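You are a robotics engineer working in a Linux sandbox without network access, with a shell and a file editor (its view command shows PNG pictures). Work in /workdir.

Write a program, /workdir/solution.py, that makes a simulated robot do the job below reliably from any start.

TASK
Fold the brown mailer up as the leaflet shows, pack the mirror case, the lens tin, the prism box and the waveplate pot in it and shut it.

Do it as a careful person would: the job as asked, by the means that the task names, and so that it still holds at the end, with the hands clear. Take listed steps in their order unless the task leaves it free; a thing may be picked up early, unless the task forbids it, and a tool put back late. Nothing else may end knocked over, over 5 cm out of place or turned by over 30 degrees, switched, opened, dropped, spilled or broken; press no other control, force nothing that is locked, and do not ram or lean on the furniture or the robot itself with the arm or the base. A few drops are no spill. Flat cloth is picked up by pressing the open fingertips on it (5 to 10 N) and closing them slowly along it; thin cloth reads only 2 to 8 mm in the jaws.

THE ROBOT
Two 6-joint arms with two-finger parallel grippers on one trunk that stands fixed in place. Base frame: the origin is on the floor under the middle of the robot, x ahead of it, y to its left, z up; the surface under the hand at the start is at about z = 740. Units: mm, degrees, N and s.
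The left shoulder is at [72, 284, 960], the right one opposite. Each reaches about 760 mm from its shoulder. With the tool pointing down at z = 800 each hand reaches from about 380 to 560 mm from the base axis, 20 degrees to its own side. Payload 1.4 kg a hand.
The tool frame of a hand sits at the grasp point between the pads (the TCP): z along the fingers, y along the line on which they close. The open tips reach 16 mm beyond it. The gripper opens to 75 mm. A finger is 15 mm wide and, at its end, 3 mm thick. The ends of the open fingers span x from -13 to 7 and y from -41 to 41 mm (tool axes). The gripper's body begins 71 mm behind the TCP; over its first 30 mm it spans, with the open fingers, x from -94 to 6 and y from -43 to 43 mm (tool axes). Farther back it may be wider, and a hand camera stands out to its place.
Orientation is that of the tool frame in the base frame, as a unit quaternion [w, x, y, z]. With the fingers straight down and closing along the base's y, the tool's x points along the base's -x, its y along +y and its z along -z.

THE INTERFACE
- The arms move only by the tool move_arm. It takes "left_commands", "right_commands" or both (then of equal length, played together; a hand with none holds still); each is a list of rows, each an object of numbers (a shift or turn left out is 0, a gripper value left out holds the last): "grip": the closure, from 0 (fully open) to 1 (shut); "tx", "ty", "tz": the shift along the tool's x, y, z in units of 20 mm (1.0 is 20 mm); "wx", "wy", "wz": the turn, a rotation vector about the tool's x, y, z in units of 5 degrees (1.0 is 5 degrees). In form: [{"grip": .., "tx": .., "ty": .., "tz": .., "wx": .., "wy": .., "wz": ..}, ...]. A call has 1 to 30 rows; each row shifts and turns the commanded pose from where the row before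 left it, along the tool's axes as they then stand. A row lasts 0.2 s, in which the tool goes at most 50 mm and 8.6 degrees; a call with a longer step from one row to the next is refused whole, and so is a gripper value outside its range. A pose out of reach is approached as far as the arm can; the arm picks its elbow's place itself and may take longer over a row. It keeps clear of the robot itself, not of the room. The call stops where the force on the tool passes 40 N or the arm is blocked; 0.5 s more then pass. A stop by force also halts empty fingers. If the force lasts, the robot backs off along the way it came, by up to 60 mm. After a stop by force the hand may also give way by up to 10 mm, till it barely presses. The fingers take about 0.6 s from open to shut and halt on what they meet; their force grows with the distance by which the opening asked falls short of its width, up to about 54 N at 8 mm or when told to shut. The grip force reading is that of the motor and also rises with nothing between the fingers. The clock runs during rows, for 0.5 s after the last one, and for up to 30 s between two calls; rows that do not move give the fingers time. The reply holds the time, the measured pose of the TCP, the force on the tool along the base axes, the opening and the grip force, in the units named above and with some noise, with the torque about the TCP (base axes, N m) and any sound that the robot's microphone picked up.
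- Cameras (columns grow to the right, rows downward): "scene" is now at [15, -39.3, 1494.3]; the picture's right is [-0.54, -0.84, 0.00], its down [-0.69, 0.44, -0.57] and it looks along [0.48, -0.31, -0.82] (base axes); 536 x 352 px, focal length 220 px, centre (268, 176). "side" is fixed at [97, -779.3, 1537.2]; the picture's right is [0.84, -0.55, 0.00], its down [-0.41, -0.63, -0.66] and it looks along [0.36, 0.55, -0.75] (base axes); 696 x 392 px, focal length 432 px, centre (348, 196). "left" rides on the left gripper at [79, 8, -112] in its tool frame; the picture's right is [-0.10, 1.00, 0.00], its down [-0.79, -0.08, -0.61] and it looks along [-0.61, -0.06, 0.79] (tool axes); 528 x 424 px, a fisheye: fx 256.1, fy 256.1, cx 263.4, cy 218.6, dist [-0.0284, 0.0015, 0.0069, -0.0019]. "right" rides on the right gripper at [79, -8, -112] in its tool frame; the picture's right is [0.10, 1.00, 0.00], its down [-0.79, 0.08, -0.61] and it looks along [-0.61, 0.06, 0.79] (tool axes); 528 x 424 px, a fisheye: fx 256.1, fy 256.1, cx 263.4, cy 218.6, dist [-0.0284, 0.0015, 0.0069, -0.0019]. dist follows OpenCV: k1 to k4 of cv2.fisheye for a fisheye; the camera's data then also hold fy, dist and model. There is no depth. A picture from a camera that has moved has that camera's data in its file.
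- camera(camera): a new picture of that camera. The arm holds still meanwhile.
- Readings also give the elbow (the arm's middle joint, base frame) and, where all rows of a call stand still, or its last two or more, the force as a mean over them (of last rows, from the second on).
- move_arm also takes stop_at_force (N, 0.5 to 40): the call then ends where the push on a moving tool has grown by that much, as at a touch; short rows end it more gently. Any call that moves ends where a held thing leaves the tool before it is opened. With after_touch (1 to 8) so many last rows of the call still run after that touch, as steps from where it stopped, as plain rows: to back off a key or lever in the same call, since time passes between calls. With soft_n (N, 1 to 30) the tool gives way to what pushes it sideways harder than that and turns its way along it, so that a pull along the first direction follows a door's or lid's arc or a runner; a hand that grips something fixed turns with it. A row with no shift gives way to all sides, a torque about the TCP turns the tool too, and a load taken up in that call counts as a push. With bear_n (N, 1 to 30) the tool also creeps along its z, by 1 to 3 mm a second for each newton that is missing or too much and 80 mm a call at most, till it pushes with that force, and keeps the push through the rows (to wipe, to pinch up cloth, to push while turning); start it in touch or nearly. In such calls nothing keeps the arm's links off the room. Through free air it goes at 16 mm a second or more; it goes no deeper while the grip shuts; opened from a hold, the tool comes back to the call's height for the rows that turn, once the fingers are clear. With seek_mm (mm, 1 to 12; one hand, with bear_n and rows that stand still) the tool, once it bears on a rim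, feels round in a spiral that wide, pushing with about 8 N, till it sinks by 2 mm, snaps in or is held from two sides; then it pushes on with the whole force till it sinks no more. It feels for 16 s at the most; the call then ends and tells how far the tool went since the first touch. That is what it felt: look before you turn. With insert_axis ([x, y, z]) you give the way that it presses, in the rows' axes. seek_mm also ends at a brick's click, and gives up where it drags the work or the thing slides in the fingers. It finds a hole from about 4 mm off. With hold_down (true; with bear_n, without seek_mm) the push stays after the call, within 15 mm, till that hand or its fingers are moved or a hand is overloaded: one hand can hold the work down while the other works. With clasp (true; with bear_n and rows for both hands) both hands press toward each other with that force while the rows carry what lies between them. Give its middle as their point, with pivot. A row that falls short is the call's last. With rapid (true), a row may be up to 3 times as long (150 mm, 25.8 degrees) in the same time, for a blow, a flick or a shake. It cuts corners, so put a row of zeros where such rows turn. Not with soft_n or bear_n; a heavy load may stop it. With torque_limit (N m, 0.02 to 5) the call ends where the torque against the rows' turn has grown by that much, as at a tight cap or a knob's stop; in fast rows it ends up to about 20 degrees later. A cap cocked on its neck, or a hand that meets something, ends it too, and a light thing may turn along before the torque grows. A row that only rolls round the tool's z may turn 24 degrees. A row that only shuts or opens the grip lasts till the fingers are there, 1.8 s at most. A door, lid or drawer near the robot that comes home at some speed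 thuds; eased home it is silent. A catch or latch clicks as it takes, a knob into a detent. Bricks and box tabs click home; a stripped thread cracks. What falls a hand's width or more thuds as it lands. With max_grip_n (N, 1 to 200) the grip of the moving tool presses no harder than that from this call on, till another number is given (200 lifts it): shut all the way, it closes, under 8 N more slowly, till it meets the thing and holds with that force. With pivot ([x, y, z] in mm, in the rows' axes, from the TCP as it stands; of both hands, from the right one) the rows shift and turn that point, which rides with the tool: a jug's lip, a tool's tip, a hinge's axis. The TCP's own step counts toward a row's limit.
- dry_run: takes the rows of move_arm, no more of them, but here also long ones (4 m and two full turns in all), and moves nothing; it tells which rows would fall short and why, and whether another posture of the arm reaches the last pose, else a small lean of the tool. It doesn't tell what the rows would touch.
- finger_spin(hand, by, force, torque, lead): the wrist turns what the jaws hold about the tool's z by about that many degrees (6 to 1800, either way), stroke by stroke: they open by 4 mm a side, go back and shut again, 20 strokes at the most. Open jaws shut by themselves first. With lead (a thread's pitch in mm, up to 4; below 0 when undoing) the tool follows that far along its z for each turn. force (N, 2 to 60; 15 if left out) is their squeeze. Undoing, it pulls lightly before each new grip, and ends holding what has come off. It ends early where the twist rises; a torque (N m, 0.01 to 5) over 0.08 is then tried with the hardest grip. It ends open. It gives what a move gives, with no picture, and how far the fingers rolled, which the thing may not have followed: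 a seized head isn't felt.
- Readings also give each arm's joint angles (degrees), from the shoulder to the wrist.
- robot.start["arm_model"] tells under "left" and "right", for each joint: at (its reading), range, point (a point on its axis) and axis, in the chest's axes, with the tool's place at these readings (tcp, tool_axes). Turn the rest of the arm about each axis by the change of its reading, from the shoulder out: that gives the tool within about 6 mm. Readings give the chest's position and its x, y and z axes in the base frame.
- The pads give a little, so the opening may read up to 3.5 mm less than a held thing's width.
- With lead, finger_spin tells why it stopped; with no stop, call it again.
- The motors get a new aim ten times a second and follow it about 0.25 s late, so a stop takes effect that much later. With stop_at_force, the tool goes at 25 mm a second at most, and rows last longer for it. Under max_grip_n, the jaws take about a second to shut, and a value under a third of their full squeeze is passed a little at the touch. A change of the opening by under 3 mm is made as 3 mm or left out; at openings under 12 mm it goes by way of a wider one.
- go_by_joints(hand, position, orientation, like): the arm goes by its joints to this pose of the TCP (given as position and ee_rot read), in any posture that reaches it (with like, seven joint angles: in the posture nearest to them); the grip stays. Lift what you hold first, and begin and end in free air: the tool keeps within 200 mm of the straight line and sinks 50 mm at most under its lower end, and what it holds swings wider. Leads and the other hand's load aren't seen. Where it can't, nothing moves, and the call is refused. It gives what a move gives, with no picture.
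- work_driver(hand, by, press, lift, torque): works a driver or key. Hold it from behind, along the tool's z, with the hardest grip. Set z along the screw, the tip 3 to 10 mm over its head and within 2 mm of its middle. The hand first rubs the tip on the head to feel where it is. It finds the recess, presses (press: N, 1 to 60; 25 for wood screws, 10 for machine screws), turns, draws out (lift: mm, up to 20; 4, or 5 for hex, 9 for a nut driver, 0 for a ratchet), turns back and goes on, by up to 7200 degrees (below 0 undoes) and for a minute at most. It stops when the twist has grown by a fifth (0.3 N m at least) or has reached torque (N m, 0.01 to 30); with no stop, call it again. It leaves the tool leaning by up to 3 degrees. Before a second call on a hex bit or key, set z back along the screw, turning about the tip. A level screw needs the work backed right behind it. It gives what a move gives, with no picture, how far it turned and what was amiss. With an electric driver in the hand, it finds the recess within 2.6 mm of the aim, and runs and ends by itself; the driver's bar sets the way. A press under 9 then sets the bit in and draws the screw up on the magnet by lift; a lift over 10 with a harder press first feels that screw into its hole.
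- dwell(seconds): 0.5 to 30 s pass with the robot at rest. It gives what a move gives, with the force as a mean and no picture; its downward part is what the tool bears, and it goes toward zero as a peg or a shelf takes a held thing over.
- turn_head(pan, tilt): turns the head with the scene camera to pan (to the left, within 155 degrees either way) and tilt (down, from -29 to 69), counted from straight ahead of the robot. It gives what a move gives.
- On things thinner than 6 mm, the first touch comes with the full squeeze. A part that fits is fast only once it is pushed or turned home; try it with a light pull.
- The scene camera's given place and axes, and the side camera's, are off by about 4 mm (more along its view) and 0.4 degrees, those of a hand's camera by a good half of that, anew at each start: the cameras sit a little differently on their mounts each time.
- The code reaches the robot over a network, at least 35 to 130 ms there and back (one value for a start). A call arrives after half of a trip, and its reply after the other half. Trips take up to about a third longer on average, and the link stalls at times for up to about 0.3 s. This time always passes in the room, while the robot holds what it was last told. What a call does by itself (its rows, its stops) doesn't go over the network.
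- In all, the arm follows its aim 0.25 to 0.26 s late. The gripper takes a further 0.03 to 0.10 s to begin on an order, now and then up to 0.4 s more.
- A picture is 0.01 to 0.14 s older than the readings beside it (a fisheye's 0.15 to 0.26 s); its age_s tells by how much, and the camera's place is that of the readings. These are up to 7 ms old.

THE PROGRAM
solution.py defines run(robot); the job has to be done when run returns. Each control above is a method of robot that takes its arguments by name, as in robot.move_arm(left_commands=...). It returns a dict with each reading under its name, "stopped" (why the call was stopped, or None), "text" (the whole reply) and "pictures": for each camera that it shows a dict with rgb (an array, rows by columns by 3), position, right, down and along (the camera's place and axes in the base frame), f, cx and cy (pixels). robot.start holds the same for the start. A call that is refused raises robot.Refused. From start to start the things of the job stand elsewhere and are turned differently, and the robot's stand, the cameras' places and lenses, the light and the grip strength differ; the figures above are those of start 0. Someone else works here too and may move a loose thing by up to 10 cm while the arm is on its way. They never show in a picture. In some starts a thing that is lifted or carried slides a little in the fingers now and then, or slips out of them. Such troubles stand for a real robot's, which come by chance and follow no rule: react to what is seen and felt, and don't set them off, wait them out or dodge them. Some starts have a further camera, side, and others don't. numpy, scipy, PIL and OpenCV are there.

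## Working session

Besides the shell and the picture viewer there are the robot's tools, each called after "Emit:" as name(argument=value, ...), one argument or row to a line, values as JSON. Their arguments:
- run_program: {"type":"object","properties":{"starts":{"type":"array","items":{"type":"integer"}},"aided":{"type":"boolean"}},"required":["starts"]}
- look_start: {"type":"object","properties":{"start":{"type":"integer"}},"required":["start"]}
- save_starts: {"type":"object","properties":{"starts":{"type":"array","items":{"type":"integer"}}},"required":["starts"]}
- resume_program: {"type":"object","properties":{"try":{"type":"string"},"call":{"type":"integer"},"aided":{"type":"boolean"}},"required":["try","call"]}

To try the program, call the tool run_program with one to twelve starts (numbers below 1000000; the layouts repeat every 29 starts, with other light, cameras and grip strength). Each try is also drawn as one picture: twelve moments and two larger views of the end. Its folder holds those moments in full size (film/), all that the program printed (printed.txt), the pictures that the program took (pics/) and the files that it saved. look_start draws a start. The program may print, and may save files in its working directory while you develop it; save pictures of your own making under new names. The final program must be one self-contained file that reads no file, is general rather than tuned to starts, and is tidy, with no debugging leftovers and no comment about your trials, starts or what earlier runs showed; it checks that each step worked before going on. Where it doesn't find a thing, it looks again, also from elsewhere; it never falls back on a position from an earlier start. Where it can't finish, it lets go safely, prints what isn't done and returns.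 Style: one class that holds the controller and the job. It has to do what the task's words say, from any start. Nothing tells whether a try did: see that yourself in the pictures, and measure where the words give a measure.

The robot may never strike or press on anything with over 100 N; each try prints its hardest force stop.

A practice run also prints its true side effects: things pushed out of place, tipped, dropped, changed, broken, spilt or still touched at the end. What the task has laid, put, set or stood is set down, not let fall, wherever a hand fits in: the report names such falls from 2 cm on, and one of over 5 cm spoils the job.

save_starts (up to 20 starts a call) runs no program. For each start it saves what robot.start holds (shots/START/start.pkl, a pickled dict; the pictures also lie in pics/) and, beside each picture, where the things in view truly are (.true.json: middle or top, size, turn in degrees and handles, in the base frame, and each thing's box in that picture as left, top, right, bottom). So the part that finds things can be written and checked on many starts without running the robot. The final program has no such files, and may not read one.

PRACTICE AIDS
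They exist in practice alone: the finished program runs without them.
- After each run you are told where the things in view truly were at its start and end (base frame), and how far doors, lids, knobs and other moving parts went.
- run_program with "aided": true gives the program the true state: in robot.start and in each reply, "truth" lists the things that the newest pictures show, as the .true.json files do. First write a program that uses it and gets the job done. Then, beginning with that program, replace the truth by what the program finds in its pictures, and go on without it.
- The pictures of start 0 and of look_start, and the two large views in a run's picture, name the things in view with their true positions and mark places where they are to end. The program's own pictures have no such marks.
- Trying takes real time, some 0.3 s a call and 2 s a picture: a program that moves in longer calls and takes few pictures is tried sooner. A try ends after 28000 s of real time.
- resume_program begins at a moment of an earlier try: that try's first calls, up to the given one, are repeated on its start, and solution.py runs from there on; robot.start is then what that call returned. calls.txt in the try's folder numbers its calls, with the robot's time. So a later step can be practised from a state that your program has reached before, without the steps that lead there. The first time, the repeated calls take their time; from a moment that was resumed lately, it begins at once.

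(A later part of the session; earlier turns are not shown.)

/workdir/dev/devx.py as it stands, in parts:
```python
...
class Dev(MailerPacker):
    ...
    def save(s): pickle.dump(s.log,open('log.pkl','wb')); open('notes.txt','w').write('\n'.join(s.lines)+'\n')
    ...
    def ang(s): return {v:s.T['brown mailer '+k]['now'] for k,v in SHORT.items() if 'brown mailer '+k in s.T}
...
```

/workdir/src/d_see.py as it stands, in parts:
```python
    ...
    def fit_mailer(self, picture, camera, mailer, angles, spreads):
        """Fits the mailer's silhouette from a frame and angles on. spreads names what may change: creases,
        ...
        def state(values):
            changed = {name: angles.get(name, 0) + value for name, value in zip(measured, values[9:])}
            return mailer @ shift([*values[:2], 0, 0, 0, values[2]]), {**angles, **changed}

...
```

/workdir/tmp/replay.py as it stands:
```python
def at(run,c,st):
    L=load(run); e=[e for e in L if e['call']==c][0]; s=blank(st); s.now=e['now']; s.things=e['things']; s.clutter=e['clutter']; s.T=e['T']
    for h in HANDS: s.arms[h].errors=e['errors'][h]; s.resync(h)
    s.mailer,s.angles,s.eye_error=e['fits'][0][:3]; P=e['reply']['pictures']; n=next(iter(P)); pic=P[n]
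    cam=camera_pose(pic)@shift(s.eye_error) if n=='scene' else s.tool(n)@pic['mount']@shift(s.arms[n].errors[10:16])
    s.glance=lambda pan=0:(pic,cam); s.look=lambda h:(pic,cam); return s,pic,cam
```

```bash
cd /workdir && cat src/e_things.py
```

```text
    # ------------------------------------------------------------------ the things

    def match_thing(self, picture, camera, name, middle, reach, step, taken=(), inside=False):
        """The best match for a thing within reach of a middle and away from taken places: score, [x, y, yaw]."""
        low, level = np.subtract(middle, reach + 40), TABLE + inside * CARD + HEIGHT
        image = np.log(blur(top_view(picture, camera, low, [2 * reach + 80] * 2, step, level), .7))
        weight = np.ones_like(image)
        if self.angles and not inside:
            box = self.silhouette(camera, self.mailer, self.angles, low, image.shape[:2], step, level)
            weight[grow(box > 0, 3 / step)] = .1
        image = weight * (image - blur(weight * image, SHADE / step) / blur(weight, SHADE / step))
        drift = cast(camera, np.array([*middle, level - HEIGHT]), level) - middle
        length, width, is_round = THINGS[name][:3]
        yaws = np.arange(0, 90 if length == width else 180, 15 if is_round or reach > 150 else 5)
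        templates = [[thing_template(name, yaw, drift, step, BROWN if inside else 1, upturned) for yaw in yaws]
                     for upturned in {False, name in self.fallen}]
        scores = np.max([[cv2.matchTemplate(image, template, cv2.TM_CCOEFF_NORMED) for template in face]
                         for face in templates], 0)
        low = low + step * (len(templates[0][0]) - 1) / 2
        x, y = np.meshgrid(*[start + step * np.arange(count) for start, count in zip(low, scores.shape[:0:-1])])
        allowed = (x > 140) & (x < 780)
        for place in taken:
            allowed &= np.hypot(x - place[0], y - place[1]) > 36
        best = np.array(np.unravel_index((scores * allowed).argmax(), scores.shape))
        peak, between = scores[tuple(best)], np.zeros(3)
        for axis, offset in enumerate(np.eye(3, dtype=int)):
            before, after = (scores[tuple((best + sign * offset) % scores.shape)] for sign in (-1, 1))
            between[axis] = np.clip((after - before) / (2 * max(2 * peak - before - after, 1e-6)), -.5, .5)
        yaw, row, column = best + between
        return peak, np.array([low[0] + step * column, low[1] + step * row, yaw * yaws[1]])

    def match_things(self, picture, camera, names, taken=()):
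        """Searches the whole table for these things. Gives the score and the place of each."""
        taken, found = list(taken), {}
        halves = [(np.array([480, y]), 350) for y in (-350, 350)]
        beside = [(apply(self.mailer, (x, -25, 0))[:2], 70) for x in (-170, 170)]
        while len(found) < len(names):
            matches = []
            for name in set(names) - set(found):
                for middle, reach in halves + beside * (name in self.fallen):
                    place = self.match_thing(picture, camera, name, middle, reach, 3., taken)[1]
                    matches.append((*self.match_thing(picture, camera, name, place[:2], 8, 1.5, taken), name))
            score, place, name = max(matches, key=lambda match: match[0])
            found[name] = score, place
            taken.append(place)
        return found

    def find_things(self, doubted=()):
        """Looks for things outside the mailer, also from other places if one is neither seen nor surely packed."""
        found, packed = {}, set(self.packed) - set(doubted)
        floor = [(x, y, 0) for x in range(-75, 76, 30) for y in range(-45, 46, 30)]
        inside = list(apply(self.mailer, floor)) if self.angles else []

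        def search(picture, camera):
            missing = [name for name in THINGS if name not in found]
            matches = self.match_things(picture, camera, missing, inside + list(found.values()))
            found.update({name: place for name, (score, place) in matches.items()
                          if score > (.66 if name in packed else .55)})
            self.note('things %s' % {name[:4]: round(float(score), 2) for name, (score, place) in matches.items()})
            return all(name in found or name in packed for name in THINGS)

        self.home()
        if not search(*self.glance()):
            self.swing({hand: aim((250, -SIDE[hand] * 230, 1000), lean(SIDE[hand] * 20, -15)) for hand in HANDS}, WORLD)
            complete = search(*self.glance())
            self.home()
            for (x, y, z, heading), hand in product(SEARCH_VIEWS, HANDS):
                if not complete:
                    self.swing({hand: aim((x, -SIDE[hand] * y, z), lean(-SIDE[hand] * heading))}, WORLD, still=2)
                    complete = search(*self.look(hand))
                    self.home(hand)
        self.things, self.packed = found, [name for name in self.packed if name not in found]

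    @staticmethod
    def holding(place, heading, pitch, height, width=None):
        """The waypoint of a hand round a thing, leant back by a pitch, with its fingertips at a height."""
        return aim((*place[:2], TABLE + height), turn(z=heading) @ lean(0, -pitch), width=width)

    def grasp(self, hand, name, place, pitches):
        """The best stance (place, heading and pitch) in which a hand takes a thing that lies at a place, or None."""
        length, width, is_round = THINGS[name][:3]
        bearing = self.facing(hand, place)[0]
        turns = np.arange(0, 360, 15 if is_round else 90 if length == width else 180)
        headings = sorted(wrap(turns + (0 if is_round else place[2] - bearing)), key=abs) + bearing
        others = [footprint(other, lie).astype(np.float32) for other, lie in self.things.items() if other != name]
        for pitch, heading in product(pitches, headings):
            ahead, across = polar(heading), polar(heading + 90)
            low_parts = [(place[:2] + along * ahead + side * (width / 2 + 14) * across, 7)
                         for along in (-10, 0, 10) for side in (-1, 1)]
            if not -20 < pitch < 40:
                low_parts.append((place[:2] - 3.5 * pitch * ahead, 45))
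            clear = all(cv2.pointPolygonTest(other, spot.tolist(), True) < -room
                        for other in others for spot, room in low_parts)
            if clear and self.can_hold(hand, place, heading, pitch):
                return place, heading, pitch
        return None

    def can_hold(self, hand, place, heading, pitch):
        return all(self.reaches(hand, self.holding(place, heading, pitch, height, 75)) for height in (7, 45, 90))

    def close_in(self, hand, name, plan):
        """Looks at a thing from close by. Gives the stance that plan finds for where it is seen, or None."""
        moved = np.inf
        for _ in range(4):
            place = self.things[name]
            stance = plan(place)
            if stance is None or moved < 25:
                return stance
            self.swing({hand: self.holding(*stance, 90, 75)}, WORLD, still=1)
            others = [lie for other, lie in self.things.items() if other != name]
            score, seen = self.match_thing(*self.look(hand), name, place[:2], 30, 1., others)
            self.note(f'see {name} {score:.2f} {seen - place}', thing=(name, seen))
            if score < .48:
                break
            moved, self.things[name] = np.hypot(*(seen - place)[:2]), seen
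        return None

    def pick(self, hand, name, pitches):
        """Lifts a thing a little. Tells whether it found a way to take it."""
        stance = self.close_in(hand, name, lambda place: self.grasp(hand, name, place, pitches))
        if stance is None:
            return False
        place, heading, pitch = stance
        self.move({hand: [self.holding(*stance, 40, min(75, THINGS[name][1] + 24))]}, WORLD)
        self.guide({hand: [self.holding(*stance, 28)]}, (1, 1, 1), WORLD)
        self.move({hand: [self.holding(*stance, 8)]}, WORLD, mm=10, still=1)
        self.note('down', hand, frame=WORLD)
        if self.tool(hand)[2] @ (0, 0, TIP, 1) > TABLE + 15:
            raise RuntimeError(f'the fingers do not get down beside the {name}')
        self.move({hand: [self.holding(*stance, 8, 0)]}, WORLD, still=3)
        self.carrying = hand, name, np.r_[place[:2], heading], pitch
        self.bear([self.holding(*stance, 36)], WORLD, mm=15)
        return True

    def way_out(self, hand, name, place):
        """The shift over the table that takes a thing toward easy reach, and not against others or the mailer."""
        shifts = DRAW * polar(np.arange(0, 360, 15)).T
        tracks = place[:2] + np.multiply.outer((.3, .65, 1), shifts)
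        walls = panel_distances(self.angles, apply(inverse(self.mailer), np.dstack([tracks, np.full((3, 24), TABLE)])))
        gaps = [walls + 40, *(np.linalg.norm(tracks - lie[:2], axis=-1) for other, lie in self.things.items()
                              if other != name)]
        costs = np.hypot(*(tracks[-1] - (380, -SIDE[hand] * 400)).T) + np.maximum(85 - np.array(gaps), 0).sum((0, 1))
        return shifts[costs.argmin()]

    def touch(self, hand, name, place):
        """The best stance in which shut fingertips reach a thing's top and can draw it out, or None."""
        way, bearing = self.way_out(hand, name, place), self.facing(hand, place)[0]
        for lead, pitch, twist in product((0, 4, 8), PITCHES, sorted(range(-160, 180, 20), key=abs)):
            start = place[:2] + lead * unit(way)
            if all(self.reaches(hand, self.holding(point, bearing + twist, pitch, height, width))
                   for point, height, width in ((start, HEIGHT, 0), (start + way, HEIGHT, 0), (start, 90, 75))):
                return start, bearing + twist, pitch
        return None

    def draw(self, hand, track, axes, frame=None, press=4.):
        """Presses shut fingertips on a thing's top and slides it along a track. axes gives the tool's at a point."""
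        def touching(point, force=(0, 0, 0), height=0.):
            return aim(point + (0, 0, height), axes(*point[:2]), force, 0)

        down = np.array([0, 0, -press])
        self.guide({hand: [touching(track[0], height=14)]}, (1, 1, 1), frame, mm=15)
        self.move({hand: [touching(track[0]), touching(track[0], down)]}, frame, mm=5)
        self.note('on top', hand, frame=frame)
        if self.miss(hand)[2] < -6:
            raise RuntimeError('the fingertips have missed the top of the thing')
        path = [touching(point, down + press / 2 * unit(b - a)) for a, b in zip(track, track[1:]) for point in (a, b)]
        self.move({hand: path + [touching(track[-1], down)]}, frame, mm=10, still=1)
        self.note('drawn', hand, frame=frame)

    def draw_out(self, hand, name):
        """Slides a thing that cannot be taken where it lies. Tells whether it could reach it."""
        stance = self.close_in(hand, name, lambda place: self.touch(hand, name, place))
        if stance is None:
            return False
        (start, heading, pitch), way = stance, self.way_out(hand, name, self.things[name])
        self.move({hand: [self.holding(*stance, 75, 0)]}, WORLD, still=3)
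        self.draw(hand, np.c_[[start, start + way], [TABLE + HEIGHT] * 2],
                  lambda *_: turn(z=heading) @ lean(0, -pitch), WORLD)
        self.rise(hand, height=90)
        return True

    def holds(self):
        hand, name = self.carrying[:2]
        return abs(self.now[hand + '_width'] - THINGS[name][1] + 1.5) < 5

    def bear(self, path, frame=None, **pace):
        """Carries the thing that is held along waypoints, and checks that it is still there."""
        self.move({self.carrying[0]: path}, frame, **pace)
        if not self.holds():
            raise RuntimeError(f'the {self.carrying[1]} is not in the fingers')

    def let_go(self):
        """Opens the carrying hand a little wider than its thing and lifts it straight up."""
        (hand, name, *_), self.carrying = self.carrying, None
        here = self.aimed(hand)
        self.move({hand: [aim(apply(here, (0, 0, TIP)), here[:3, :3], width=THINGS[name][1] + 7)]}, WORLD, still=3)
        self.rise(hand, height=40)

    def set_down(self, place):
        """Lowers the thing that is held onto the table at a place [x, y, heading]."""
        hand, _, _, pitch = self.carrying
        self.bear([self.holding(place, place[2], pitch, 14)], WORLD, mm=25)
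        self.bear([self.holding(place, place[2], pitch, 6)], WORLD, mm=4, still=1)
        self.let_go()
        self.rise(hand, height=90)

    def crowded(self, goal):
        """The part of the table's map that the mailer and the low hands sweep, on the way to this lie and after."""
        blank = np.concatenate(panel_corners({}))
        shapes = [apply(frame, blank) for frame in self.way(goal, np.linspace(0, 1, 12))]
        shapes.append(apply(flat(*goal), [(x, y, 0) for x in (-110, 110) for y in (-230, 410)]))
        shapes.append(apply(flat(*UPRIGHT), [(x, y, 0) for x in (-350, 350) for y in (-30, 100)]))
        shapes.append(apply(flat(*UPRIGHT), np.c_[260 * polar(np.arange(0, 360, 15)).T, np.zeros(24)]))
        return self.swept_by(shapes)

    def swept_by(self, shapes):
        mask = np.zeros(self.table.shape, np.uint8)
        for shape in shapes:
            fill(mask, (shape[:, :2] - MAP_LOW) / MAP_STEP)
        return mask > 0

    def bare_table(self):
        """The part of the table's map where a thing can be set down."""
        picture, camera = self.glance()
        light = np.log(blur(top_view(picture, camera, MAP_LOW, MAP_SIZE, MAP_STEP).mean(-1), 1.5))
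        blank = grow(self.silhouette(camera, self.mailer, {}, MAP_LOW, light.shape, MAP_STEP) > 0, 20 / MAP_STEP)
        rough = (np.hypot(*np.gradient(light, MAP_STEP)) > .006).astype(np.uint8)
        rough = cv2.morphologyEx(rough, cv2.MORPH_OPEN, np.ones((2, 2), np.uint8))
        rough |= self.hidden(camera, MAP_LOW, light.shape, MAP_STEP)
        for place in self.things.values():
            cv2.circle(rough, ((place[:2] - MAP_LOW) / MAP_STEP).astype(int).tolist(), int(64 / MAP_STEP), 0, -1)
        patches = cv2.connectedComponents((~grow((rough > 0) & ~blank, 40 / MAP_STEP)).astype(np.uint8))[1]
        return patches == np.bincount(patches[blank])[1:].argmax() + 1

    def nearer_hand(self, name):
        return min(HANDS, key=lambda hand: self.facing(hand, self.things[name])[1])

    def is_ready(self, name, crowded):
        """Whether a thing lies out of the way, where a hand can take it as it is to be packed."""
        place = self.things[name]
        column, row = ((place[:2] - MAP_LOW) / MAP_STEP).astype(int)
        parked = name in self.parked and np.hypot(*(place - self.parked[name])[:2]) < 25
        return ((parked or not grow(crowded, 36 / MAP_STEP)[row, column])
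                and self.grasp(self.nearer_hand(name), name, place, [SLOTS[name][3]]) is not None)

    def parking(self, hand, name, pitch, crowded, pitches):
        """The nearest bare place in reach at this pitch where a thing can be taken again at other pitches, or None."""
        spots = MAP_LOW + MAP_STEP * np.argwhere(self.table & ~grow(crowded, 50 / MAP_STEP))[::7, ::-1]
        for other, place in self.things.items():
            spots = spots[(other == name) | (np.hypot(*(spots - place[:2]).T) > 90)]
        bearings, distances = self.facing(hand, spots)
        strain = np.maximum(np.abs(distances - 385 - pitch / 2) - 50, 0)
        costs = np.hypot(*(spots - self.things[name][:2]).T) + 3 * strain
        best = [index for index in np.argsort(costs) if distances[index] < 470 + 6.5 * pitch][:400:5]
        for twist, index in product((0, 45, -45), best):
            place = np.r_[spots[index], bearings[index] + twist]
            if self.can_hold(hand, place, place[2], pitch) and self.grasp(hand, name, place, pitches):
                return place
        return None

    def arc(self, hand, start, end, pitch, height):
        """Waypoints that carry a thing round an arm's foot, from one place [x, y, heading] to another."""
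        foot, ends = self.arms[hand].points[0][:2], []
        for place in (start, end):
            bearing, distance = self.facing(hand, place)
            ends.append((bearing, distance, wrap(place[2] - bearing)))
        path = [self.holding(foot + distance * polar(bearing), bearing + twist, pitch, height)
                for bearing, distance, twist in np.linspace(*ends, 9)[1:]]
        return [self.skirt(hand, waypoint) for waypoint in path[:-1]] + path[-1:]

    def set_aside(self, name, crowded):
        """Moves a thing to where it is out of the way and in easy reach. Tells whether it could move it."""
        hand = self.nearer_hand(name)
        if not self.pick(hand, name, PITCHES):
            return self.draw_out(hand, name)
        start, pitch = self.carrying[2:]
        place = self.parking(hand, name, pitch, crowded, [SLOTS[name][3]])
        if place is not None:
            self.parked[name] = place
        else:
            covered = self.swept_by([apply(self.mailer, np.concatenate(panel_corners(self.angles)))])
            place = self.parking(hand, name, pitch, covered, PITCHES[:PITCHES.index(pitch) or 1])
        if place is None:
            raise RuntimeError(f'there is no room for the {name}')
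        self.bear(self.arc(hand, start, place, pitch, 36), WORLD, mm=25)
        self.set_down(place)
        return True

    def make_ready(self, name):
        """Shifts a thing that has come to lie where it cannot be taken for packing, or else its nearest neighbour."""
        crowded = self.swept_by([apply(self.mailer, [(x, y, 0) for x in (-200, 200) for y in (-150, 150)])])
        for _ in range(3):
            place = self.parked[name] = self.things.get(name)
            if place is None or self.is_ready(name, crowded):
                return
            for other in sorted(self.things, key=lambda other: np.hypot(*(self.things[other] - place)[:2])):
                if self.set_aside(other, crowded):
                    break
            self.find_things()

    def leave_box(self, hand, pitch):
        """Takes a hand out of the open box, forward from under the wings and over its side wall."""
        self.rise(hand, height=40)
        self.move({hand: [aim((x, -25, 100), lean(90, 0, -pitch))
                          for x in (self.tip(hand)[0], SIDE[hand] * 190)]}, mm=30)

    def tidy(self, name):
        """Slides a thing that has slipped out of the fingers into the box on to its own place there."""
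        def axes(x, y):
            return lean(90, -x / 5, -np.interp(y, (-17, 27), (19, 35)))

        self.tidied.add(name)
        place, (x, entry, y, pitch) = self.look_inside().get(name), SLOTS[name]
        self.home()
        if place is None:
            return
        start = apply(inverse(self.mailer), (*place[:2], TABLE + CARD + HEIGHT))
        self.note(f'tidy {name} from {start}')
        if np.hypot(*start[:2] - (x, y)) > 12:
            hand, holder = self.assign('right' if start[0] > 0 else 'left')
            self.hold_wall(holder)
            self.side, lead = 1, np.clip(start, (-67, -35, 0), (67, 35, 99)) - start
            track = np.array([start, (x, min(start[1], entry), start[2]), (x, y, start[2])]) + lead
            self.swing({hand: aim((SIDE[hand] * 190, -25, 100), axes(0, -25), width=0)})
            self.move({hand: [aim((track[0, 0], -25, 100), axes(track[0, 0], -25)),
                              aim((*track[0, :2], 50), axes(*track[0, :2]))]}, mm=20)
            self.draw(hand, track, axes)
            self.leave_box(hand, pitch)
            self.rise(holder, height=140)
            self.note('tidied', thing=(name, apply(self.mailer, (x, y, 0))))

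    def put_in(self, name):
        """Takes a thing from the table and sets it down in its place in the box."""
        def placing(x, y, height):
            return aim((x, y, height), lean(90, 0, -pitch))

        self.straighten()
        self.find_things()
        if name in self.things:
            self.locate(lid=2, tuck_flap=3)
            self.make_ready(name)
        elif name in self.packed and name not in self.tidied:
            self.tidy(name)
        if name not in self.things:
            return
        hand, (x, entry, y, pitch) = self.nearer_hand(name), SLOTS[name]
        self.side, beside = 1, SIDE[hand] * 190
        if not self.pick(hand, name, [pitch]):
            raise RuntimeError(f'the {name} cannot be taken')
        end = np.r_[apply(self.mailer, (beside, -25, 0))[:2], yaw_of(self.mailer) + 90]
        self.bear(self.arc(hand, self.carrying[2], end, pitch, 36), WORLD, mm=30)
        self.packed.append(name)
        del self.things[name]
        self.bear([placing(beside, -25, 92), placing(x / 2, -25, 92), placing(x / 2, entry, 45)], mm=25)
        self.guide({hand: [placing(x, entry, 38)]}, (1, 1, 0), mm=10)
        for nudge in (0, -5, -10, 5):
            self.bear([placing(x, entry + nudge, 38), placing(x, entry + nudge, 16)], mm=6, still=1)
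            if self.miss(hand)[2] < 7:
                break
            self.note('blocked', hand)
        self.bear([placing(x, y, 16), placing(x, y, 9)], mm=4, still=1)
        self.note('placed', hand)
        if self.miss(hand)[2] > 30:
            raise RuntimeError(f'the {name} does not get down into the box')
        self.let_go()
        self.leave_box(hand, pitch)
        self.note('packed', thing=(name, apply(self.mailer, (x, y, 0))))

    def look_inside(self, hand='left'):
        """Looks into the open box from above. Gives the places of the packed things that are seen in it."""
        self.side, found = 1, {}
        beside, above = (aim((x, -50, 128), lean(90), width=75) for x in (-190, 0))
        self.swing({hand: beside})
        self.move({hand: [above]}, still=2)
        picture, camera = self.look(hand)
        self.move({hand: [beside]})
        for name in self.packed:
            score, place = self.match_thing(picture, camera, name, self.mailer[:2, 3], 85, 1.5, found.values(),
                                            inside=True)
            self.note(f'inside {name} {score:.2f}', thing=(name, place))
            if score > .43:
                found[name] = place
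        return found

    def take_back(self):
        """Puts a thing that is still in the fingers after a mishap back where it lay."""
        hand, name, place, pitch = self.carrying
        if self.holds():
            if name in self.packed:
                self.leave_box(hand, pitch)
                self.packed.remove(name)
            tool = self.tool(hand)
            here = np.r_[apply(tool, (0, 0, TIP))[:2], yaw_of(tool) + 180]
            self.bear(self.arc(hand, here, place, pitch, 36), WORLD, mm=25)
            self.set_down(place)
        else:
            self.fallen |= {name} & set(self.packed)
            self.let_go()
```

```bash
cd /workdir && cat src/b_arm.py
```

```text
class MailerPacker:
    """Drives the two arms and does the job. A step that cannot be done raises a RuntimeError."""

    def __init__(self, robot):
        self.robot = robot
        self.now = robot.start
        self.arms = {hand: self.new_arm(hand) for hand in HANDS}
        self.mailer = flat(420, 0, 0)   # the mailer frame in the base frame
        self.angles = {}          # how far the mailer's creases are folded
        self.eye_error = np.zeros(6)   # how the scene camera sits off its given pose
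        self.pan = None           # where the head has been turned to
        self.side = 1             # -1 while waypoints are mirrored, for the mailer's other side
        self.views = []           # where the hand cameras stood over the flat blank
        self.lies = []            # the places [x, y, yaw] at which the flat blank has lain
        self.things = {}          # the places [x, y, yaw] of the things that are not packed yet
        self.parked = {}          # where things have been set aside
        self.tabs = dict.fromkeys(HANDS, 0)       # how many tabs of each side are home
        self.clicked = dict.fromkeys(HANDS, 0)    # how many have ever been heard to click
        self.packed = []
        self.fallen = set()       # things that have slipped out of the fingers at the box, and may lie upturned
        self.tidied = set()       # things that have been looked after since they slipped into the box
        self.table = None         # the bare part of the table's map
        self.clutter = []         # spots that look like card but are not the mailer
        self.first = 'right'      # the hand at the blank's front while it lies sideways
        self.holder = None        # the hand that holds the mailer by its front wall
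        self.grip = 0.            # the X at which that hand has the wall
        self.carrying = None      # the hand that carries a thing, the thing, where it lay and the hand's pitch
        for hand in HANDS:
            self.resync(hand)

    # ------------------------------------------------------------------ arms

    def new_arm(self, hand):
        model = self.now['arm_model'][hand]
        chest = pose(self.now['chest position'], np.array(self.now['chest axes']).T)
        axes = unit(np.array(model['axis'])[JOINTS] @ chest[:3, :3].T)
        cross = np.cross(np.eye(3), axes[:, None])
        tool = pose(model['tcp'], Rotation.from_matrix(np.array(model['tool_axes']).T).as_matrix())
        return SimpleNamespace(zero=np.array(model['at'])[JOINTS], limits=np.array(model['range'])[JOINTS],
                               points=apply(chest, np.array(model['point'])[JOINTS]), axes=axes,
                               cross=cross, tool=chest @ tool, errors=ERROR_MEAN.copy(), width=75.)

    def chain(self, hand, joints):
        """The tool's pose as the robot reads it at these joints, and the joints' points and axes."""
        arm = self.arms[hand]
        angles = np.radians(joints - arm.zero)[:, None, None]
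        turns = np.eye(3) + np.sin(angles) * arm.cross + (1 - np.cos(angles)) * (arm.cross @ arm.cross)
        axes, place, points, directions = np.eye(3), np.zeros(3), np.zeros((6, 3)), np.zeros((6, 3))
        for i in range(6):
            points[i], directions[i] = axes @ arm.points[i] + place, axes @ arm.axes[i]
            axes = axes @ turns[i]
            place = points[i] - axes @ arm.points[i]
        return pose(place, axes) @ arm.tool, points, directions

    def true_chain(self, hand, joints, errors=None):
        """The same for the true tool, which the errors of the readings put elsewhere."""
        arm = self.arms[hand]
        errors = arm.errors if errors is None else errors
        tool, points, directions = self.chain(hand, joints + errors[:6])
        lever = apply(tool, (-30, 0, -150)) - points[2:4]
        weight = .015 * (lever[:, 1] * directions[2:4, 0] - lever[:, 0] * directions[2:4, 1])
        sag = np.r_[0, 0, -errors[8:10] * weight, 0, 0]
        tool, points, directions = self.chain(hand, joints + errors[:6] + sag)
        tilt = turn(*errors[6:8])
        foot = pose(arm.points[0] - tilt @ arm.points[0] + errors[16:], tilt)
        return foot @ tool, apply(foot, points), directions @ tilt.T

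    def safe_range(self, hand):
        """The lowest and highest readings of the joints that keep off their stops, which misread joints meet early."""
        arm = self.arms[hand]
        low, high = arm.limits.T + np.maximum(7 - np.outer((1, -1), arm.errors[:6]), 1.5) * ((1,), (-1,))
        low[2] = 30
        return low, high

    def solve(self, hand, target, joints, chain=None):
        """The joints nearest to a pose of the tool, and by how much the fingertips miss it."""
        low, high = self.arms[hand].limits.T if chain else self.safe_range(hand)
        chain = chain or self.true_chain
        for _ in range(30):
            tool, points, directions = chain(hand, joints)
            tip = apply(tool, (0, 0, TIP))
            miss = np.r_[apply(target, (0, 0, TIP)) - tip, turn_of(target[:3, :3] @ tool[:3, :3].T) / 2]
            slopes = np.r_[np.radians(np.cross(directions, tip - points).T), directions.T / 2]
            free = np.ones(6)
            for _ in range(2):
                usable = slopes * free
                step = np.linalg.solve(usable.T @ usable + .002 * np.eye(6), usable.T @ miss)
                free *= ~((joints <= low) & (step < 0) | (joints >= high) & (step > 0))
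            if np.abs(step).max() < .01:
                break
            joints = np.clip(joints + step * min(1, 15 / np.abs(step).max()), low, high)
        return joints, np.linalg.norm(miss)

    def posture(self, hand, target):
        """Solves for a pose of the tool from the arm's usual posture, wherever the arm is now."""
        away = apply(target, (-44, 0, -190))[:2] - self.arms[hand].points[0][:2]
        bearing = np.degrees(np.arctan2(away[1], away[0]))
        pitch = np.degrees(np.arctan2(target[:2, 2] @ unit(away), -target[2, 2]))
        rest = turn(z=-bearing) @ turn(*pitch * polar(bearing + 90)) @ target[:3, :3]
        roll = np.clip(np.degrees(np.arctan2(rest[1, 0], -rest[0, 0])), -115, 115)
        return self.solve(hand, target, np.array([SIDE[hand] * bearing, 25, 95, 55, 90, SIDE[hand] * roll]))

    def read_tool(self, hand):
        w, x, y, z = self.now[hand + '_ee_rot']
        return pose(self.now[hand + '_position'], Rotation.from_quat([x, y, z, w]).as_matrix())

    def read_joints(self, hand):
        joints = np.array(self.now[hand + '_joint angles'])[JOINTS]
        return self.solve(hand, self.read_tool(hand), joints, self.chain)[0]

    def tool(self, hand):
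        """The true pose of the tool in the base frame."""
        joints = self.read_joints(hand)
        strain = self.solve(hand, self.arms[hand].command, joints, self.chain)[0] - joints
        return self.true_chain(hand, joints - FLEX * strain)[0]

    def aimed(self, hand):
        """The pose of the tool at its last waypoint, in the base frame."""
        return self.true_chain(hand, self.arms[hand].joints)[0]

    def tip(self, hand):
        """The point between the fingertips in the mailer frame."""
        return apply(inverse(self.work()) @ self.tool(hand), (0, 0, TIP))

    def miss(self, hand):
        """How far the fingertips are from their last waypoint, in the mailer frame."""
        return self.tip(hand) - apply(inverse(self.work()) @ self.aimed(hand), (0, 0, TIP))

    def work(self):
        """The mailer frame, mirrored to the side that is being worked on."""
        return self.mailer @ np.diag([self.side, 1., 1., 1.])

    def resync(self, hand):
        """Takes where the arm has got to as its command, as the robot does after a stop."""
        arm = self.arms[hand]
        arm.command, arm.joints = self.read_tool(hand), self.read_joints(hand)
        arm.force, arm.slack = np.zeros(3), np.zeros(6)

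    def call(self, name, **arguments):
        try:
            reply = getattr(self.robot, name)(**arguments)
        except self.robot.Refused as refusal:
            raise RuntimeError(f'{name} was refused: {refusal}') from refusal
        if 'left_position' in reply:
            self.now = reply
        sounds = ' '.join(re.findall(r'heard: (.*)', reply['text']))
        self.tabs['right' if self.side > 0 else 'left'] += sounds.count('click')
        return reply

    def in_base(self, point, frame=None):
        """A waypoint of a frame, by default the mailer's, in the base frame."""
        frame = self.work() if frame is None else frame
        mirror = np.diag([1., np.sign(np.linalg.det(frame)), 1., 1.])
        return SimpleNamespace(pose=frame @ point.pose @ mirror, force=frame[:3, :3] @ point.force, width=point.width)

    def move(self, paths, frame=None, mm=35., degrees=6., still=0):
        """Takes hands through their waypoints together, in straight lines, by so many mm and degrees a row at most.

        Waypoints are in the mailer frame unless another is given.
        """
        count = max(map(len, paths.values()))
        routes = {}
        for hand, path in paths.items():
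            arm = self.arms[hand]
            routes[hand] = route = [SimpleNamespace(pose=self.aimed(hand), force=arm.force, width=arm.width)]
            for point in path + path[-1:] * (count - len(path)):
                route.append(self.in_base(point, frame))
                route[-1].width = route[-2].width if point.width is None else point.width
        steps = {hand: [(self.arms[hand].joints,)] for hand in paths}
        for leg in range(count):
            legs = {hand: route[leg:leg + 2] for hand, route in routes.items()}
            size = max(max(np.linalg.norm(b.pose[:3, 3] - a.pose[:3, 3]) / mm, np.linalg.norm(b.force - a.force) / 3,
                           np.linalg.norm(turn_of(inverse(a.pose) @ b.pose)) / degrees) for a, b in legs.values())
            for hand, (a, b) in legs.items():
                for share in np.linspace(0, 1, int(size - 1e-3) + 2)[1:]:
                    step = blend(a, b, share)
                    joints, miss = self.solve(hand, step.pose, steps[hand][-1][0])
                    if miss > 6:
                        raise RuntimeError(f'the {hand} hand cannot reach {step.pose[:3, 3].round()}')
                    steps[hand].append((joints, step.force, step.width))
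        self.send({hand: [self.command(hand, *step) for step in route[1:] + route[-1:] * still]
                   for hand, route in steps.items()})
        for hand in set(HANDS) - set(paths):
            if self.arms[hand].force[2] < -12 and np.linalg.norm(self.miss(hand)) > 28:
                raise RuntimeError(f'the {hand} hand has lost its hold')

    def spheres(self, hand, joints, width=None):
        """Spheres [x, y, z, radius] that together hold an arm at these joints."""
        tool, points, directions = self.true_chain(hand, joints)
        half = (self.arms[hand].width if width is None else width) / 2
        housing = points[4] + 64 * directions[4] * np.sign(directions[4] @ (points[4] - points[5]))
        palm, camera, bracket, *fingers = apply(tool, [
            (-44, 0, -95), (84, 0, -116), (0, 0, -120),
            (-30, -half - 10, -60), (-30, half + 10, -60), (0, -half, 8), (0, half, 8)])
        links = [(points[1], 42, points[2], 42), (points[2], 42, points[3], 42), (points[3], 42, housing, 40),
                 (points[4], 40, points[5], 42), (points[5], 42, palm, 52), (camera, 22, bracket, 12),
                 (fingers[0], 36, fingers[2], 10), (fingers[1], 36, fingers[3], 10)]
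        return np.concatenate([np.linspace((*a, first), (*b, second), 7) for a, first, b, second in links])

    def trunk_gap(self, hand, joints):
        """How far a hand's camera and palm keep from the trunk, as the robot itself reckons it."""
        points = apply(self.chain(hand, joints)[0], [(81, 0, -116), (-44, 0, -46)])
        return min((np.linalg.norm(points - np.clip(points, *box), axis=1) - (31, 89)).min() for box in TRUNK)

    def clearance(self, hand, postures, obstacle):
        """How far an arm keeps from the mailer, the things, the trunk and some spheres, in each of these postures."""
        spheres = np.array([self.spheres(hand, joints) for joints in postures])
        points = spheres[..., :3]
        apart = (np.linalg.norm(points[:, :, None] - obstacle[:, :3], axis=-1) - obstacle[:, 3]).min(-1)
        card = panel_distances(self.angles, apply(inverse(self.mailer), points))
        gaps = (np.min([apart, card, points[..., 2] - TABLE - HEIGHT], 0) - spheres[..., 3]).min(1)
        return np.minimum(gaps, [self.trunk_gap(hand, joints) + 15 for joints in postures])

    def swing(self, goals, frame=None, still=0):
        """Takes hands by their joints to a waypoint each, and lifts the arms on the way as far as they need it.

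        Jaws that are to shut do so at the start, and jaws that are to open do so at the end.
        """
        routes, widths = {}, {}
        for hand, goal in goals.items():
            arm, goal = self.arms[hand], self.in_base(goal, frame)
            start, (end, miss) = arm.joints, self.posture(hand, goal.pose)
            if miss > 6:
                raise RuntimeError(f'the {hand} hand cannot reach {goal.pose[:3, 3].round()}')
            widths[hand] = arm.width if goal.width is None else goal.width
            arm.width = min(arm.width, widths[hand])
            other = self.spheres(OTHER[hand], self.arms[OTHER[hand]].joints)
            wanted, risk = np.clip(self.clearance(hand, [start, end], other).min() - 3, 4, 25), np.inf
            for lifts in sorted(product(range(0, 37, 12), repeat=2), key=sum):
                corners = [start, *(np.array([start, end]) - np.outer(lifts, np.eye(6)[1])), end]
                route = np.concatenate([np.linspace(a, b, int(np.ceil(np.abs(b - a).max() / 5)) + 1)[1:]
                                        for a, b in zip(corners, corners[1:])] + [[end]])
                gaps = self.clearance(hand, route, other)
                if gaps.min() >= wanted or np.exp(-gaps / 5).sum() < risk:
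                    routes[hand], risk = route, np.exp(-gaps / 5).sum()
                if gaps.min() >= wanted:
                    break
            self.remark(risk > .5, f'swing {hand} risk {risk:.1f} ends {self.clearance(hand, [start, end], other).round()}')
        rows = max(map(len, routes.values())) + still
        self.send({hand: [self.command(hand, joints, np.zeros(3), self.arms[hand].width) for joints in route[:-1]]
                   + [self.command(hand, route[-1], np.zeros(3), widths[hand]) for _ in range(rows - len(route) + 1)]
                   for hand, route in routes.items()})

    def command(self, hand, joints, force, width):
        """The pose to ask for, so that the soft arm reaches these joints and pushes with this force."""
        arm = self.arms[hand]
        before = arm.command
        tool, points, directions = self.chain(hand, joints)
        torques = (np.cross(apply(tool, (0, 0, TIP)) - points, force) * directions).sum(1)
        arm.slack = np.clip(arm.slack + (joints - arm.joints) / .05, -1, 1)
        asked = joints + arm.slack * PLAY + np.degrees(torques / STIFFNESS)
        arm.command = self.chain(hand, np.clip(asked, *(arm.limits + (.3, -.3)).T))[0]
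        arm.joints, arm.force, arm.width = joints, force, width
        return before, arm.command, width

    def send(self, commands):
        """Plays commands in as many rows and calls as they take.

        Card that springs out of the jaws stops a call as if something were lost, and the rest is sent again.
        """
        commands = {hand: list(route) for hand, route in commands.items()}
        while commands[next(iter(commands))]:
            rows, owners = {hand: [] for hand in commands}, []
            for index, together in enumerate(zip(*commands.values())):
                changes = [inverse(before) @ after for before, after, _ in together]
                parts = int(max(max(np.linalg.norm(change[:3, 3]) / 48, np.linalg.norm(turn_of(change)) / 8.3)
                                for change in changes)) + 1
                if len(owners) + parts > 30:
                    break
                owners += [index] * parts
                for hand, change, (_, _, width) in zip(commands, changes, together):
                    spin = turn_of(change) / parts
                    for part in range(parts):
                        values = np.r_[turn(*-part * spin) @ change[:3, 3] / parts / 20, spin / 5,
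                                       np.clip(1 - width / 75, 0, 1)]
                        rows[hand].append(dict(zip(('tx', 'ty', 'tz', 'wx', 'wy', 'wz', 'grip'), values.tolist())))
            reply = self.call('move_arm', **{hand + '_commands': part for hand, part in rows.items()})
            lost = re.search(r'row (\d+).*left the tool', reply['stopped'] or '')
            if (reply['stopped'] and (self.carrying or not lost)) or any('out of reach' in key for key in reply):
                for hand in HANDS:
                    self.resync(hand)
                raise RuntimeError(reply['stopped'] or 'a pose is out of reach')
            done = owners[min(int(lost[1]), len(owners)) - 1] if lost else owners[-1] + 1
            for hand, route in commands.items():
                del route[:done]
                if lost:
                    route[0] = (self.read_tool(hand), *route[0][1:])
            if lost and len(commands) == 1:
                idle = OTHER[hand]
                self.send({idle: [(self.read_tool(idle), self.arms[idle].command, self.arms[idle].width)]})

    def guide(self, paths, axes, frame=None, **pace):
        """Goes through waypoints one by one, and makes up along these axes for what the soft arms are off at each."""
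        frame = self.work() if frame is None else frame
        offsets = {hand: np.zeros(3) for hand in paths}
        for points in zip(*paths.values()):
            for _ in range(2):
                self.move({hand: [SimpleNamespace(**{**vars(point), 'pose': pose(offsets[hand]) @ point.pose})]
                           for hand, point in zip(paths, points)}, frame, **pace)
                misses = [(apply(point.pose, (0, 0, TIP)) - apply(inverse(frame) @ self.tool(hand), (0, 0, TIP))) * axes
                          for hand, point in zip(paths, points)]
                for hand, miss in zip(paths, misses):
                    offsets[hand] = np.clip(offsets[hand] + .7 * miss, -12, 12)
                if np.abs(misses).max() < 4:
                    break
            self.note('guide %s' % offsets[hand].round(), *paths)

    def reaches(self, hand, waypoint):
        """Whether a hand gets to a waypoint of the base frame with ease, clear of the robot and of the mailer."""
        joints, miss = self.posture(hand, waypoint.pose)
        low, high = self.safe_range(hand)
        wrist = apply(waypoint.pose, (-44, 0, -250)) - self.arms[hand].points[0]
        if miss > .5 or (joints < low + 3).any() or (joints > high - 3).any() or np.hypot(*wrist[:2]) < 190:
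            return False
        spheres = self.spheres(hand, joints, waypoint.width)
        card = panel_distances(self.angles, apply(inverse(self.mailer), spheres[:, :3])) - spheres[:, 3]
        return self.trunk_gap(hand, joints) > 4 and card.min() > -4

    def skirt(self, hand, waypoint):
        """Moves a waypoint of the base frame ahead as far as it takes to keep the hand off the trunk."""
        while self.trunk_gap(hand, self.posture(hand, waypoint.pose)[0]) < 8 and waypoint.pose[0, 3] < 380:
            waypoint.pose[0, 3] += 4
        return waypoint

    def facing(self, hand, point):
        """The direction and the distance of a point from an arm's foot."""
        away = (np.asarray(point)[..., :2] - self.arms[hand].points[0][:2]).T
        return np.degrees(np.arctan2(away[1], away[0])).T, np.hypot(*away).T

    def home(self, *hands):
        """Takes hands that are in free air out to their sides, clear of the scene camera's view."""
        self.swing({hand: aim((240, -SIDE[hand] * 470, 970), lean(-SIDE[hand] * 30), width=75)
                    for hand in hands or HANDS}, WORLD)
        self.anchor(*hands or HANDS)

    def anchor(self, *hands):
        """Gives hands in free air their command anew as a pose, since it drifts over many relative steps."""
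        for hand in hands:
            arm = self.arms[hand]
            x, y, z, w = Rotation.from_matrix(arm.command[:3, :3]).as_quat().tolist()
            with suppress(RuntimeError):
                self.call('go_by_joints', hand=hand, position=arm.command[:3, 3].tolist(), orientation=[w, x, y, z],
                          like=self.now[hand + '_joint angles'])

    # ------------------------------------------------------------------ the flat blank

    def look(self, hand):
        """A picture from a hand's camera, with the camera's true pose in the base frame."""
        picture = self.call('camera', camera=hand)['pictures'][hand]
        picture['mount'] = inverse(self.read_tool(hand)) @ camera_pose(picture)
        picture['joints'] = self.read_joints(hand)
        return picture, self.tool(hand) @ picture['mount'] @ shift(self.arms[hand].errors[10:16])

    @staticmethod
    def card_edges(picture, camera, points, normals, reach):
        """Searches across the expected cut edges for the step from brown card to the table."""
        image = cv2.GaussianBlur(picture['rgb'].astype(np.float32), (0, 0), .6)
        pixels = project(picture, camera, points)
        along = unit(project(picture, camera, points + np.cross((0, 0, .5), normals)) - pixels)
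        across = along[:, ::-1] * (1, -1)
        across *= np.sign((across * (project(picture, camera, points + normals / 2) - pixels)).sum(1))[:, None]
        offsets = np.arange(-reach - 6, reach + 6.1, .5)
        line = pixels[:, None] + across[:, None] * offsets[:, None]
        profile = np.mean([cv2.remap(image, (line + side * along[:, None]).astype(np.float32), None,
                                     cv2.INTER_LINEAR) for side in (-1, 0, 1)], 0)
        smooth = gaussian_filter1d(profile, 1.5, axis=1) + 5
        inside, outside = smooth[:, 4:-20], smooth[:, 20:-4]
        warmth = outside[..., 0] / outside[..., 2]
        likely = ((inside[..., 0] / inside[..., 2] > 1.22 * warmth) & (inside[..., 0] > 45)
                  & (outside.mean(-1) > .55 * inside.mean(-1)))
        fall = -gaussian_filter1d(profile, 1.5, axis=1, order=1)[:, 12:-12]
        fall = (fall[..., 0] - .7 * np.median(warmth[likely] if likely.any() else 1) * fall[..., 2]) / inside[..., 0]
        each = np.arange(len(points))
        best = np.clip(np.where(likely, fall, 0).argmax(1), 1, fall.shape[1] - 2)
        before, peak, after = (fall[each, best + i] for i in (-1, 0, 1))
        found = likely[each, best] & (peak > .02) & (peak > before) & (peak > after)
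        distance = offsets[12:-12][best] + .25 * (before - after) / np.minimum(before - 2 * peak + after, -1e-9)
        return found, (pixels + across * distance[:, None])[found], across[found]

    def fit_blank(self, picture, camera, reaches=(25, 18, 10, 6, 4, 3, 3)):
        """Refines a camera's pose in the mailer frame on the flat blank's outline; counts the points that fit."""
        points, normals = outline_points()
        for reach in reaches:
            found, edges, across = self.card_edges(picture, camera, points, normals, reach)
            for _ in range(5):
                misses = [((project(picture, camera @ shift(change), points[found]) - edges) * across).sum(1)
                          for change in np.r_[np.zeros((1, 6)), .01 * np.eye(6)]]
                slopes = (np.array(misses[1:]) - misses[0]) / .01
                weighted = slopes / (1 + (misses[0] / max(.5, reach / 6)) ** 2)
                damping = np.diag([.01] * 3 + [.1] * 3)
                camera = camera @ shift(-np.linalg.solve(weighted @ slopes.T + damping, weighted @ misses[0]))
        return camera, int((np.abs(misses[0]) < .5).sum())

    def fit_arms(self):
        """Finds the arms' errors and the blank's places that explain all views of it. Gives its latest frame."""
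        def unpack(values):
            errors, lies = np.split(values, [2 * len(ERROR_MEAN)])
            return dict(zip(HANDS, errors.reshape(2, -1))), lies.reshape(-1, 3)

        def misses(values):
            errors, lies = unpack(values)
            result = [((lies - self.lies) / (8, 8, .7)).ravel()]
            for hand in HANDS:
                off = self.true_chain(hand, AHEAD, errors[hand])[0] - self.chain(hand, AHEAD)[0]
                result += [(errors[hand] - ERROR_MEAN) / ERROR_SPREAD, off[:3, 3] / 2.5]
            for hand, lie, picture, camera in self.views:
                seen = flat(*lies[lie]) @ camera @ inverse(picture['mount'] @ shift(errors[hand][10:16]))
                change = inverse(seen) @ self.true_chain(hand, picture['joints'], errors[hand])[0]
                result.append(np.r_[change[:3, 3] / .6, turn_of(change) / .12])
            return np.concatenate(result)

        start = np.r_[self.arms['left'].errors, self.arms['right'].errors, np.ravel(self.lies)]
        fit = least_squares(misses, start, loss='soft_l1', f_scale=2.5, max_nfev=25, ftol=1e-4)
        errors, lies = unpack(fit.x)
        for hand in HANDS:
            self.arms[hand].errors = errors[hand]
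        return flat(*lies[-1])

    def view_blank(self, hand):
        """Takes a view of the flat blank with a hand's camera and learns from it."""
        picture, camera = self.look(hand)
        camera, count = self.fit_blank(picture, inverse(self.mailer) @ camera)
        self.remark(count < 90, f'no view {hand}')
        if count >= 90:
            self.views.append((hand, len(self.lies) - 1, picture, camera))
            self.mailer = self.fit_arms()
```

```bash
cd /workdir && cat tmp/replay.py; cat > tmp/t11.py <<'E'
exec(open('/workdir/tmp/lib.py').read()); exec(open('/workdir/tmp/replay.py').read())
cases=[('094_start3',813,3),('094_start3',775,3)]
for run,c,st in cases:
    s,pic,cam=at('/workdir/runs/'+run,c,st); s.tabs={'left':2,'right':2}
    print(run,c,s.ang())
    for lid,tk in ((90,90),(75,97),(47,67),(25,60),(20,55),(-10,55)):
        f=s.fit_mailer(pic,cam,s.mailer,{**s.angles,'lid':lid,'tuck flap':tk},{'place':4,'lid':8,'tuck flap':5})
        print(lid,tk,round(f.wrong),round(f.agrees,2),round(f.state[1]['lid']),round(f.state[1]['tuck flap']))
    import PIL.Image as I; I.fromarray(pic['rgb']).save(f'/workdir/tmp/s{c}.png')
E
python3 tmp/t11.py; time python3 tmp/t10.py
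```

```text
def at(run,c,st):
    L=load(run); e=[e for e in L if e['call']==c][0]; s=blank(st); s.now=e['now']; s.things=e['things']; s.clutter=e['clutter']; s.T=e['T']
    for h in HANDS: s.arms[h].errors=e['errors'][h]; s.resync(h)
    s.mailer,s.angles,s.eye_error=e['fits'][0][:3]; P=e['reply']['pictures']; n=next(iter(P)); pic=P[n]
    cam=camera_pose(pic)@shift(s.eye_error) if n=='scene' else s.tool(n)@pic['mount']@shift(s.arms[n].errors[10:16])
    s.glance=lambda pan=0:(pic,cam); s.look=lambda h:(pic,cam); return s,pic,cam
094_start3 813 {'FW': 89.6, 'BW': 91.1, 'LID': 29.5, 'TK': 73.4, 'LFE': 89.6, 'RFE': 89.6, 'LBE': 89.6, 'RBE': 89.6, 'LO': 89.6, 'LT': 93.4, 'LI': 85.9, 'RO': 89.6, 'RT': 93.1, 'RI': 86.3, 'LW': 88.0, 'RW': 94.1}
90 90 3039 0.84 90 90
75 97 4016 0.8 66 102
47 67 3204 0.8 32 91
25 60 1773 0.84 33 70
20 55 2056 0.84 33 55
-10 55 3808 0.77 28 55
094_start3 775 {'FW': 89.5, 'BW': 91.1, 'LID': 29.6, 'TK': 72.8, 'LFE': 89.6, 'RFE': 89.6, 'LBE': 89.6, 'RBE': 89.6, 'LO': 89.6, 'LT': 94.1, 'LI': 85.2, 'RO': 89.6, 'RT': 93.1, 'RI': 86.2, 'LW': 90.6, 'RW': 94.2}
90 90 3611 0.88 90 90
75 97 5016 0.82 74 100
47 67 3811 0.84 32 89
25 60 2595 0.9 32 60
20 55 2598 0.9 32 55
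-10 55 3103 0.83 32 55
094_start3 813 29.5 [4779, 0.25, 1573, 0.15]
094_start3 775 29.6 [4639, 0.21, 1623, 0.12]
081_start108 493 90.9 [5504, 0.0, 1928, 0.0]
081_start200 499 90.8 [6806, 0.0, 1925, 0.0]
081_start201 461 90.8 [7049, 0.0, 1950, 0.0]
081_start203 492 90.8 [7048, 0.0, 2011, 0.0]
081_start204 514 90.8 [6888, 0.0, 1865, 0.0]
081_start205 508 90.9 [6683, 0.0, 1962, 0.0]
081_start206 514 90.8 [6907, 0.0, 1800, 0.0]
081_start207 478 90.8 [6749, 0.0, 1987, 0.0]
081_start208 485 90.9 [6788, 0.0, 1901, 0.0]
083_start209 608 86.2 [6873, 0.0, 1946, 0.0]
083_start209 646 91.0 [6888, 0.0, 1948, 0.0]
083_start213 581 90.8 [4800, 0.0, 1858, 0.0]
083_start214 593 70.6 [7229, 0.38, 2499, 0.98]
083_start214 631 91.0 [7210, 0.0, 2490, 0.0]
083_start216 624 90.9 [6825, 0.04, 1910, 0.0]
086_start217 695 90.8 [6820, 0.0, 1966, 0.0]
086_start218 701 27.7 [6754, 0.3, 1951, 0.1]
086_start218 735 90.9 [6697, 0.0, 2007, 0.0]
086_start219 661 91.2 [5348, 0.0, 1895, 0.0]
086_start220 633 22.2 [4202, 0.19, 2045, 0.07]
086_start220 668 91.4 [5919, 0.0, 2349, 0.0]
086_start221 689 64.7 [6292, 0.45, 1906, 0.93]
086_start221 723 90.9 [6422, 0.0, 1875, 0.0]
086_start222 609 90.8 [6644, 0.0, 1985, 0.0]
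086_start222 646 91.0 [6563, 0.0, 2024, 0.0]
086_start223 589 90.8 [6695, 0.0, 1977, 0.0]
086_start223 626 91.0 [6642, 0.0, 1980, 0.0]
093_start0 652 90.9 [6753, 0.0, 1906, 0.0]
093_start12 654 90.9 [6438, 0.0, 1995, 0.0]
093_start17 670 90.9 [6587, 0.0, 1965, 0.0]
093_start2 671 90.8 [6742, 0.0, 1959, 0.0]
093_start22 705 90.9 [6612, 0.0, 1974, 0.0]
094_start12 792 90.8 [6314, 0.0, 1964, 0.0]
094_start22 745 90.8 [6536, 0.0, 2010, 0.0]
094_start9 696 90.8 [6964, 0.0, 1869, 0.0]
real	0m25.360s
user	0m23.030s
sys	0m2.018s
```

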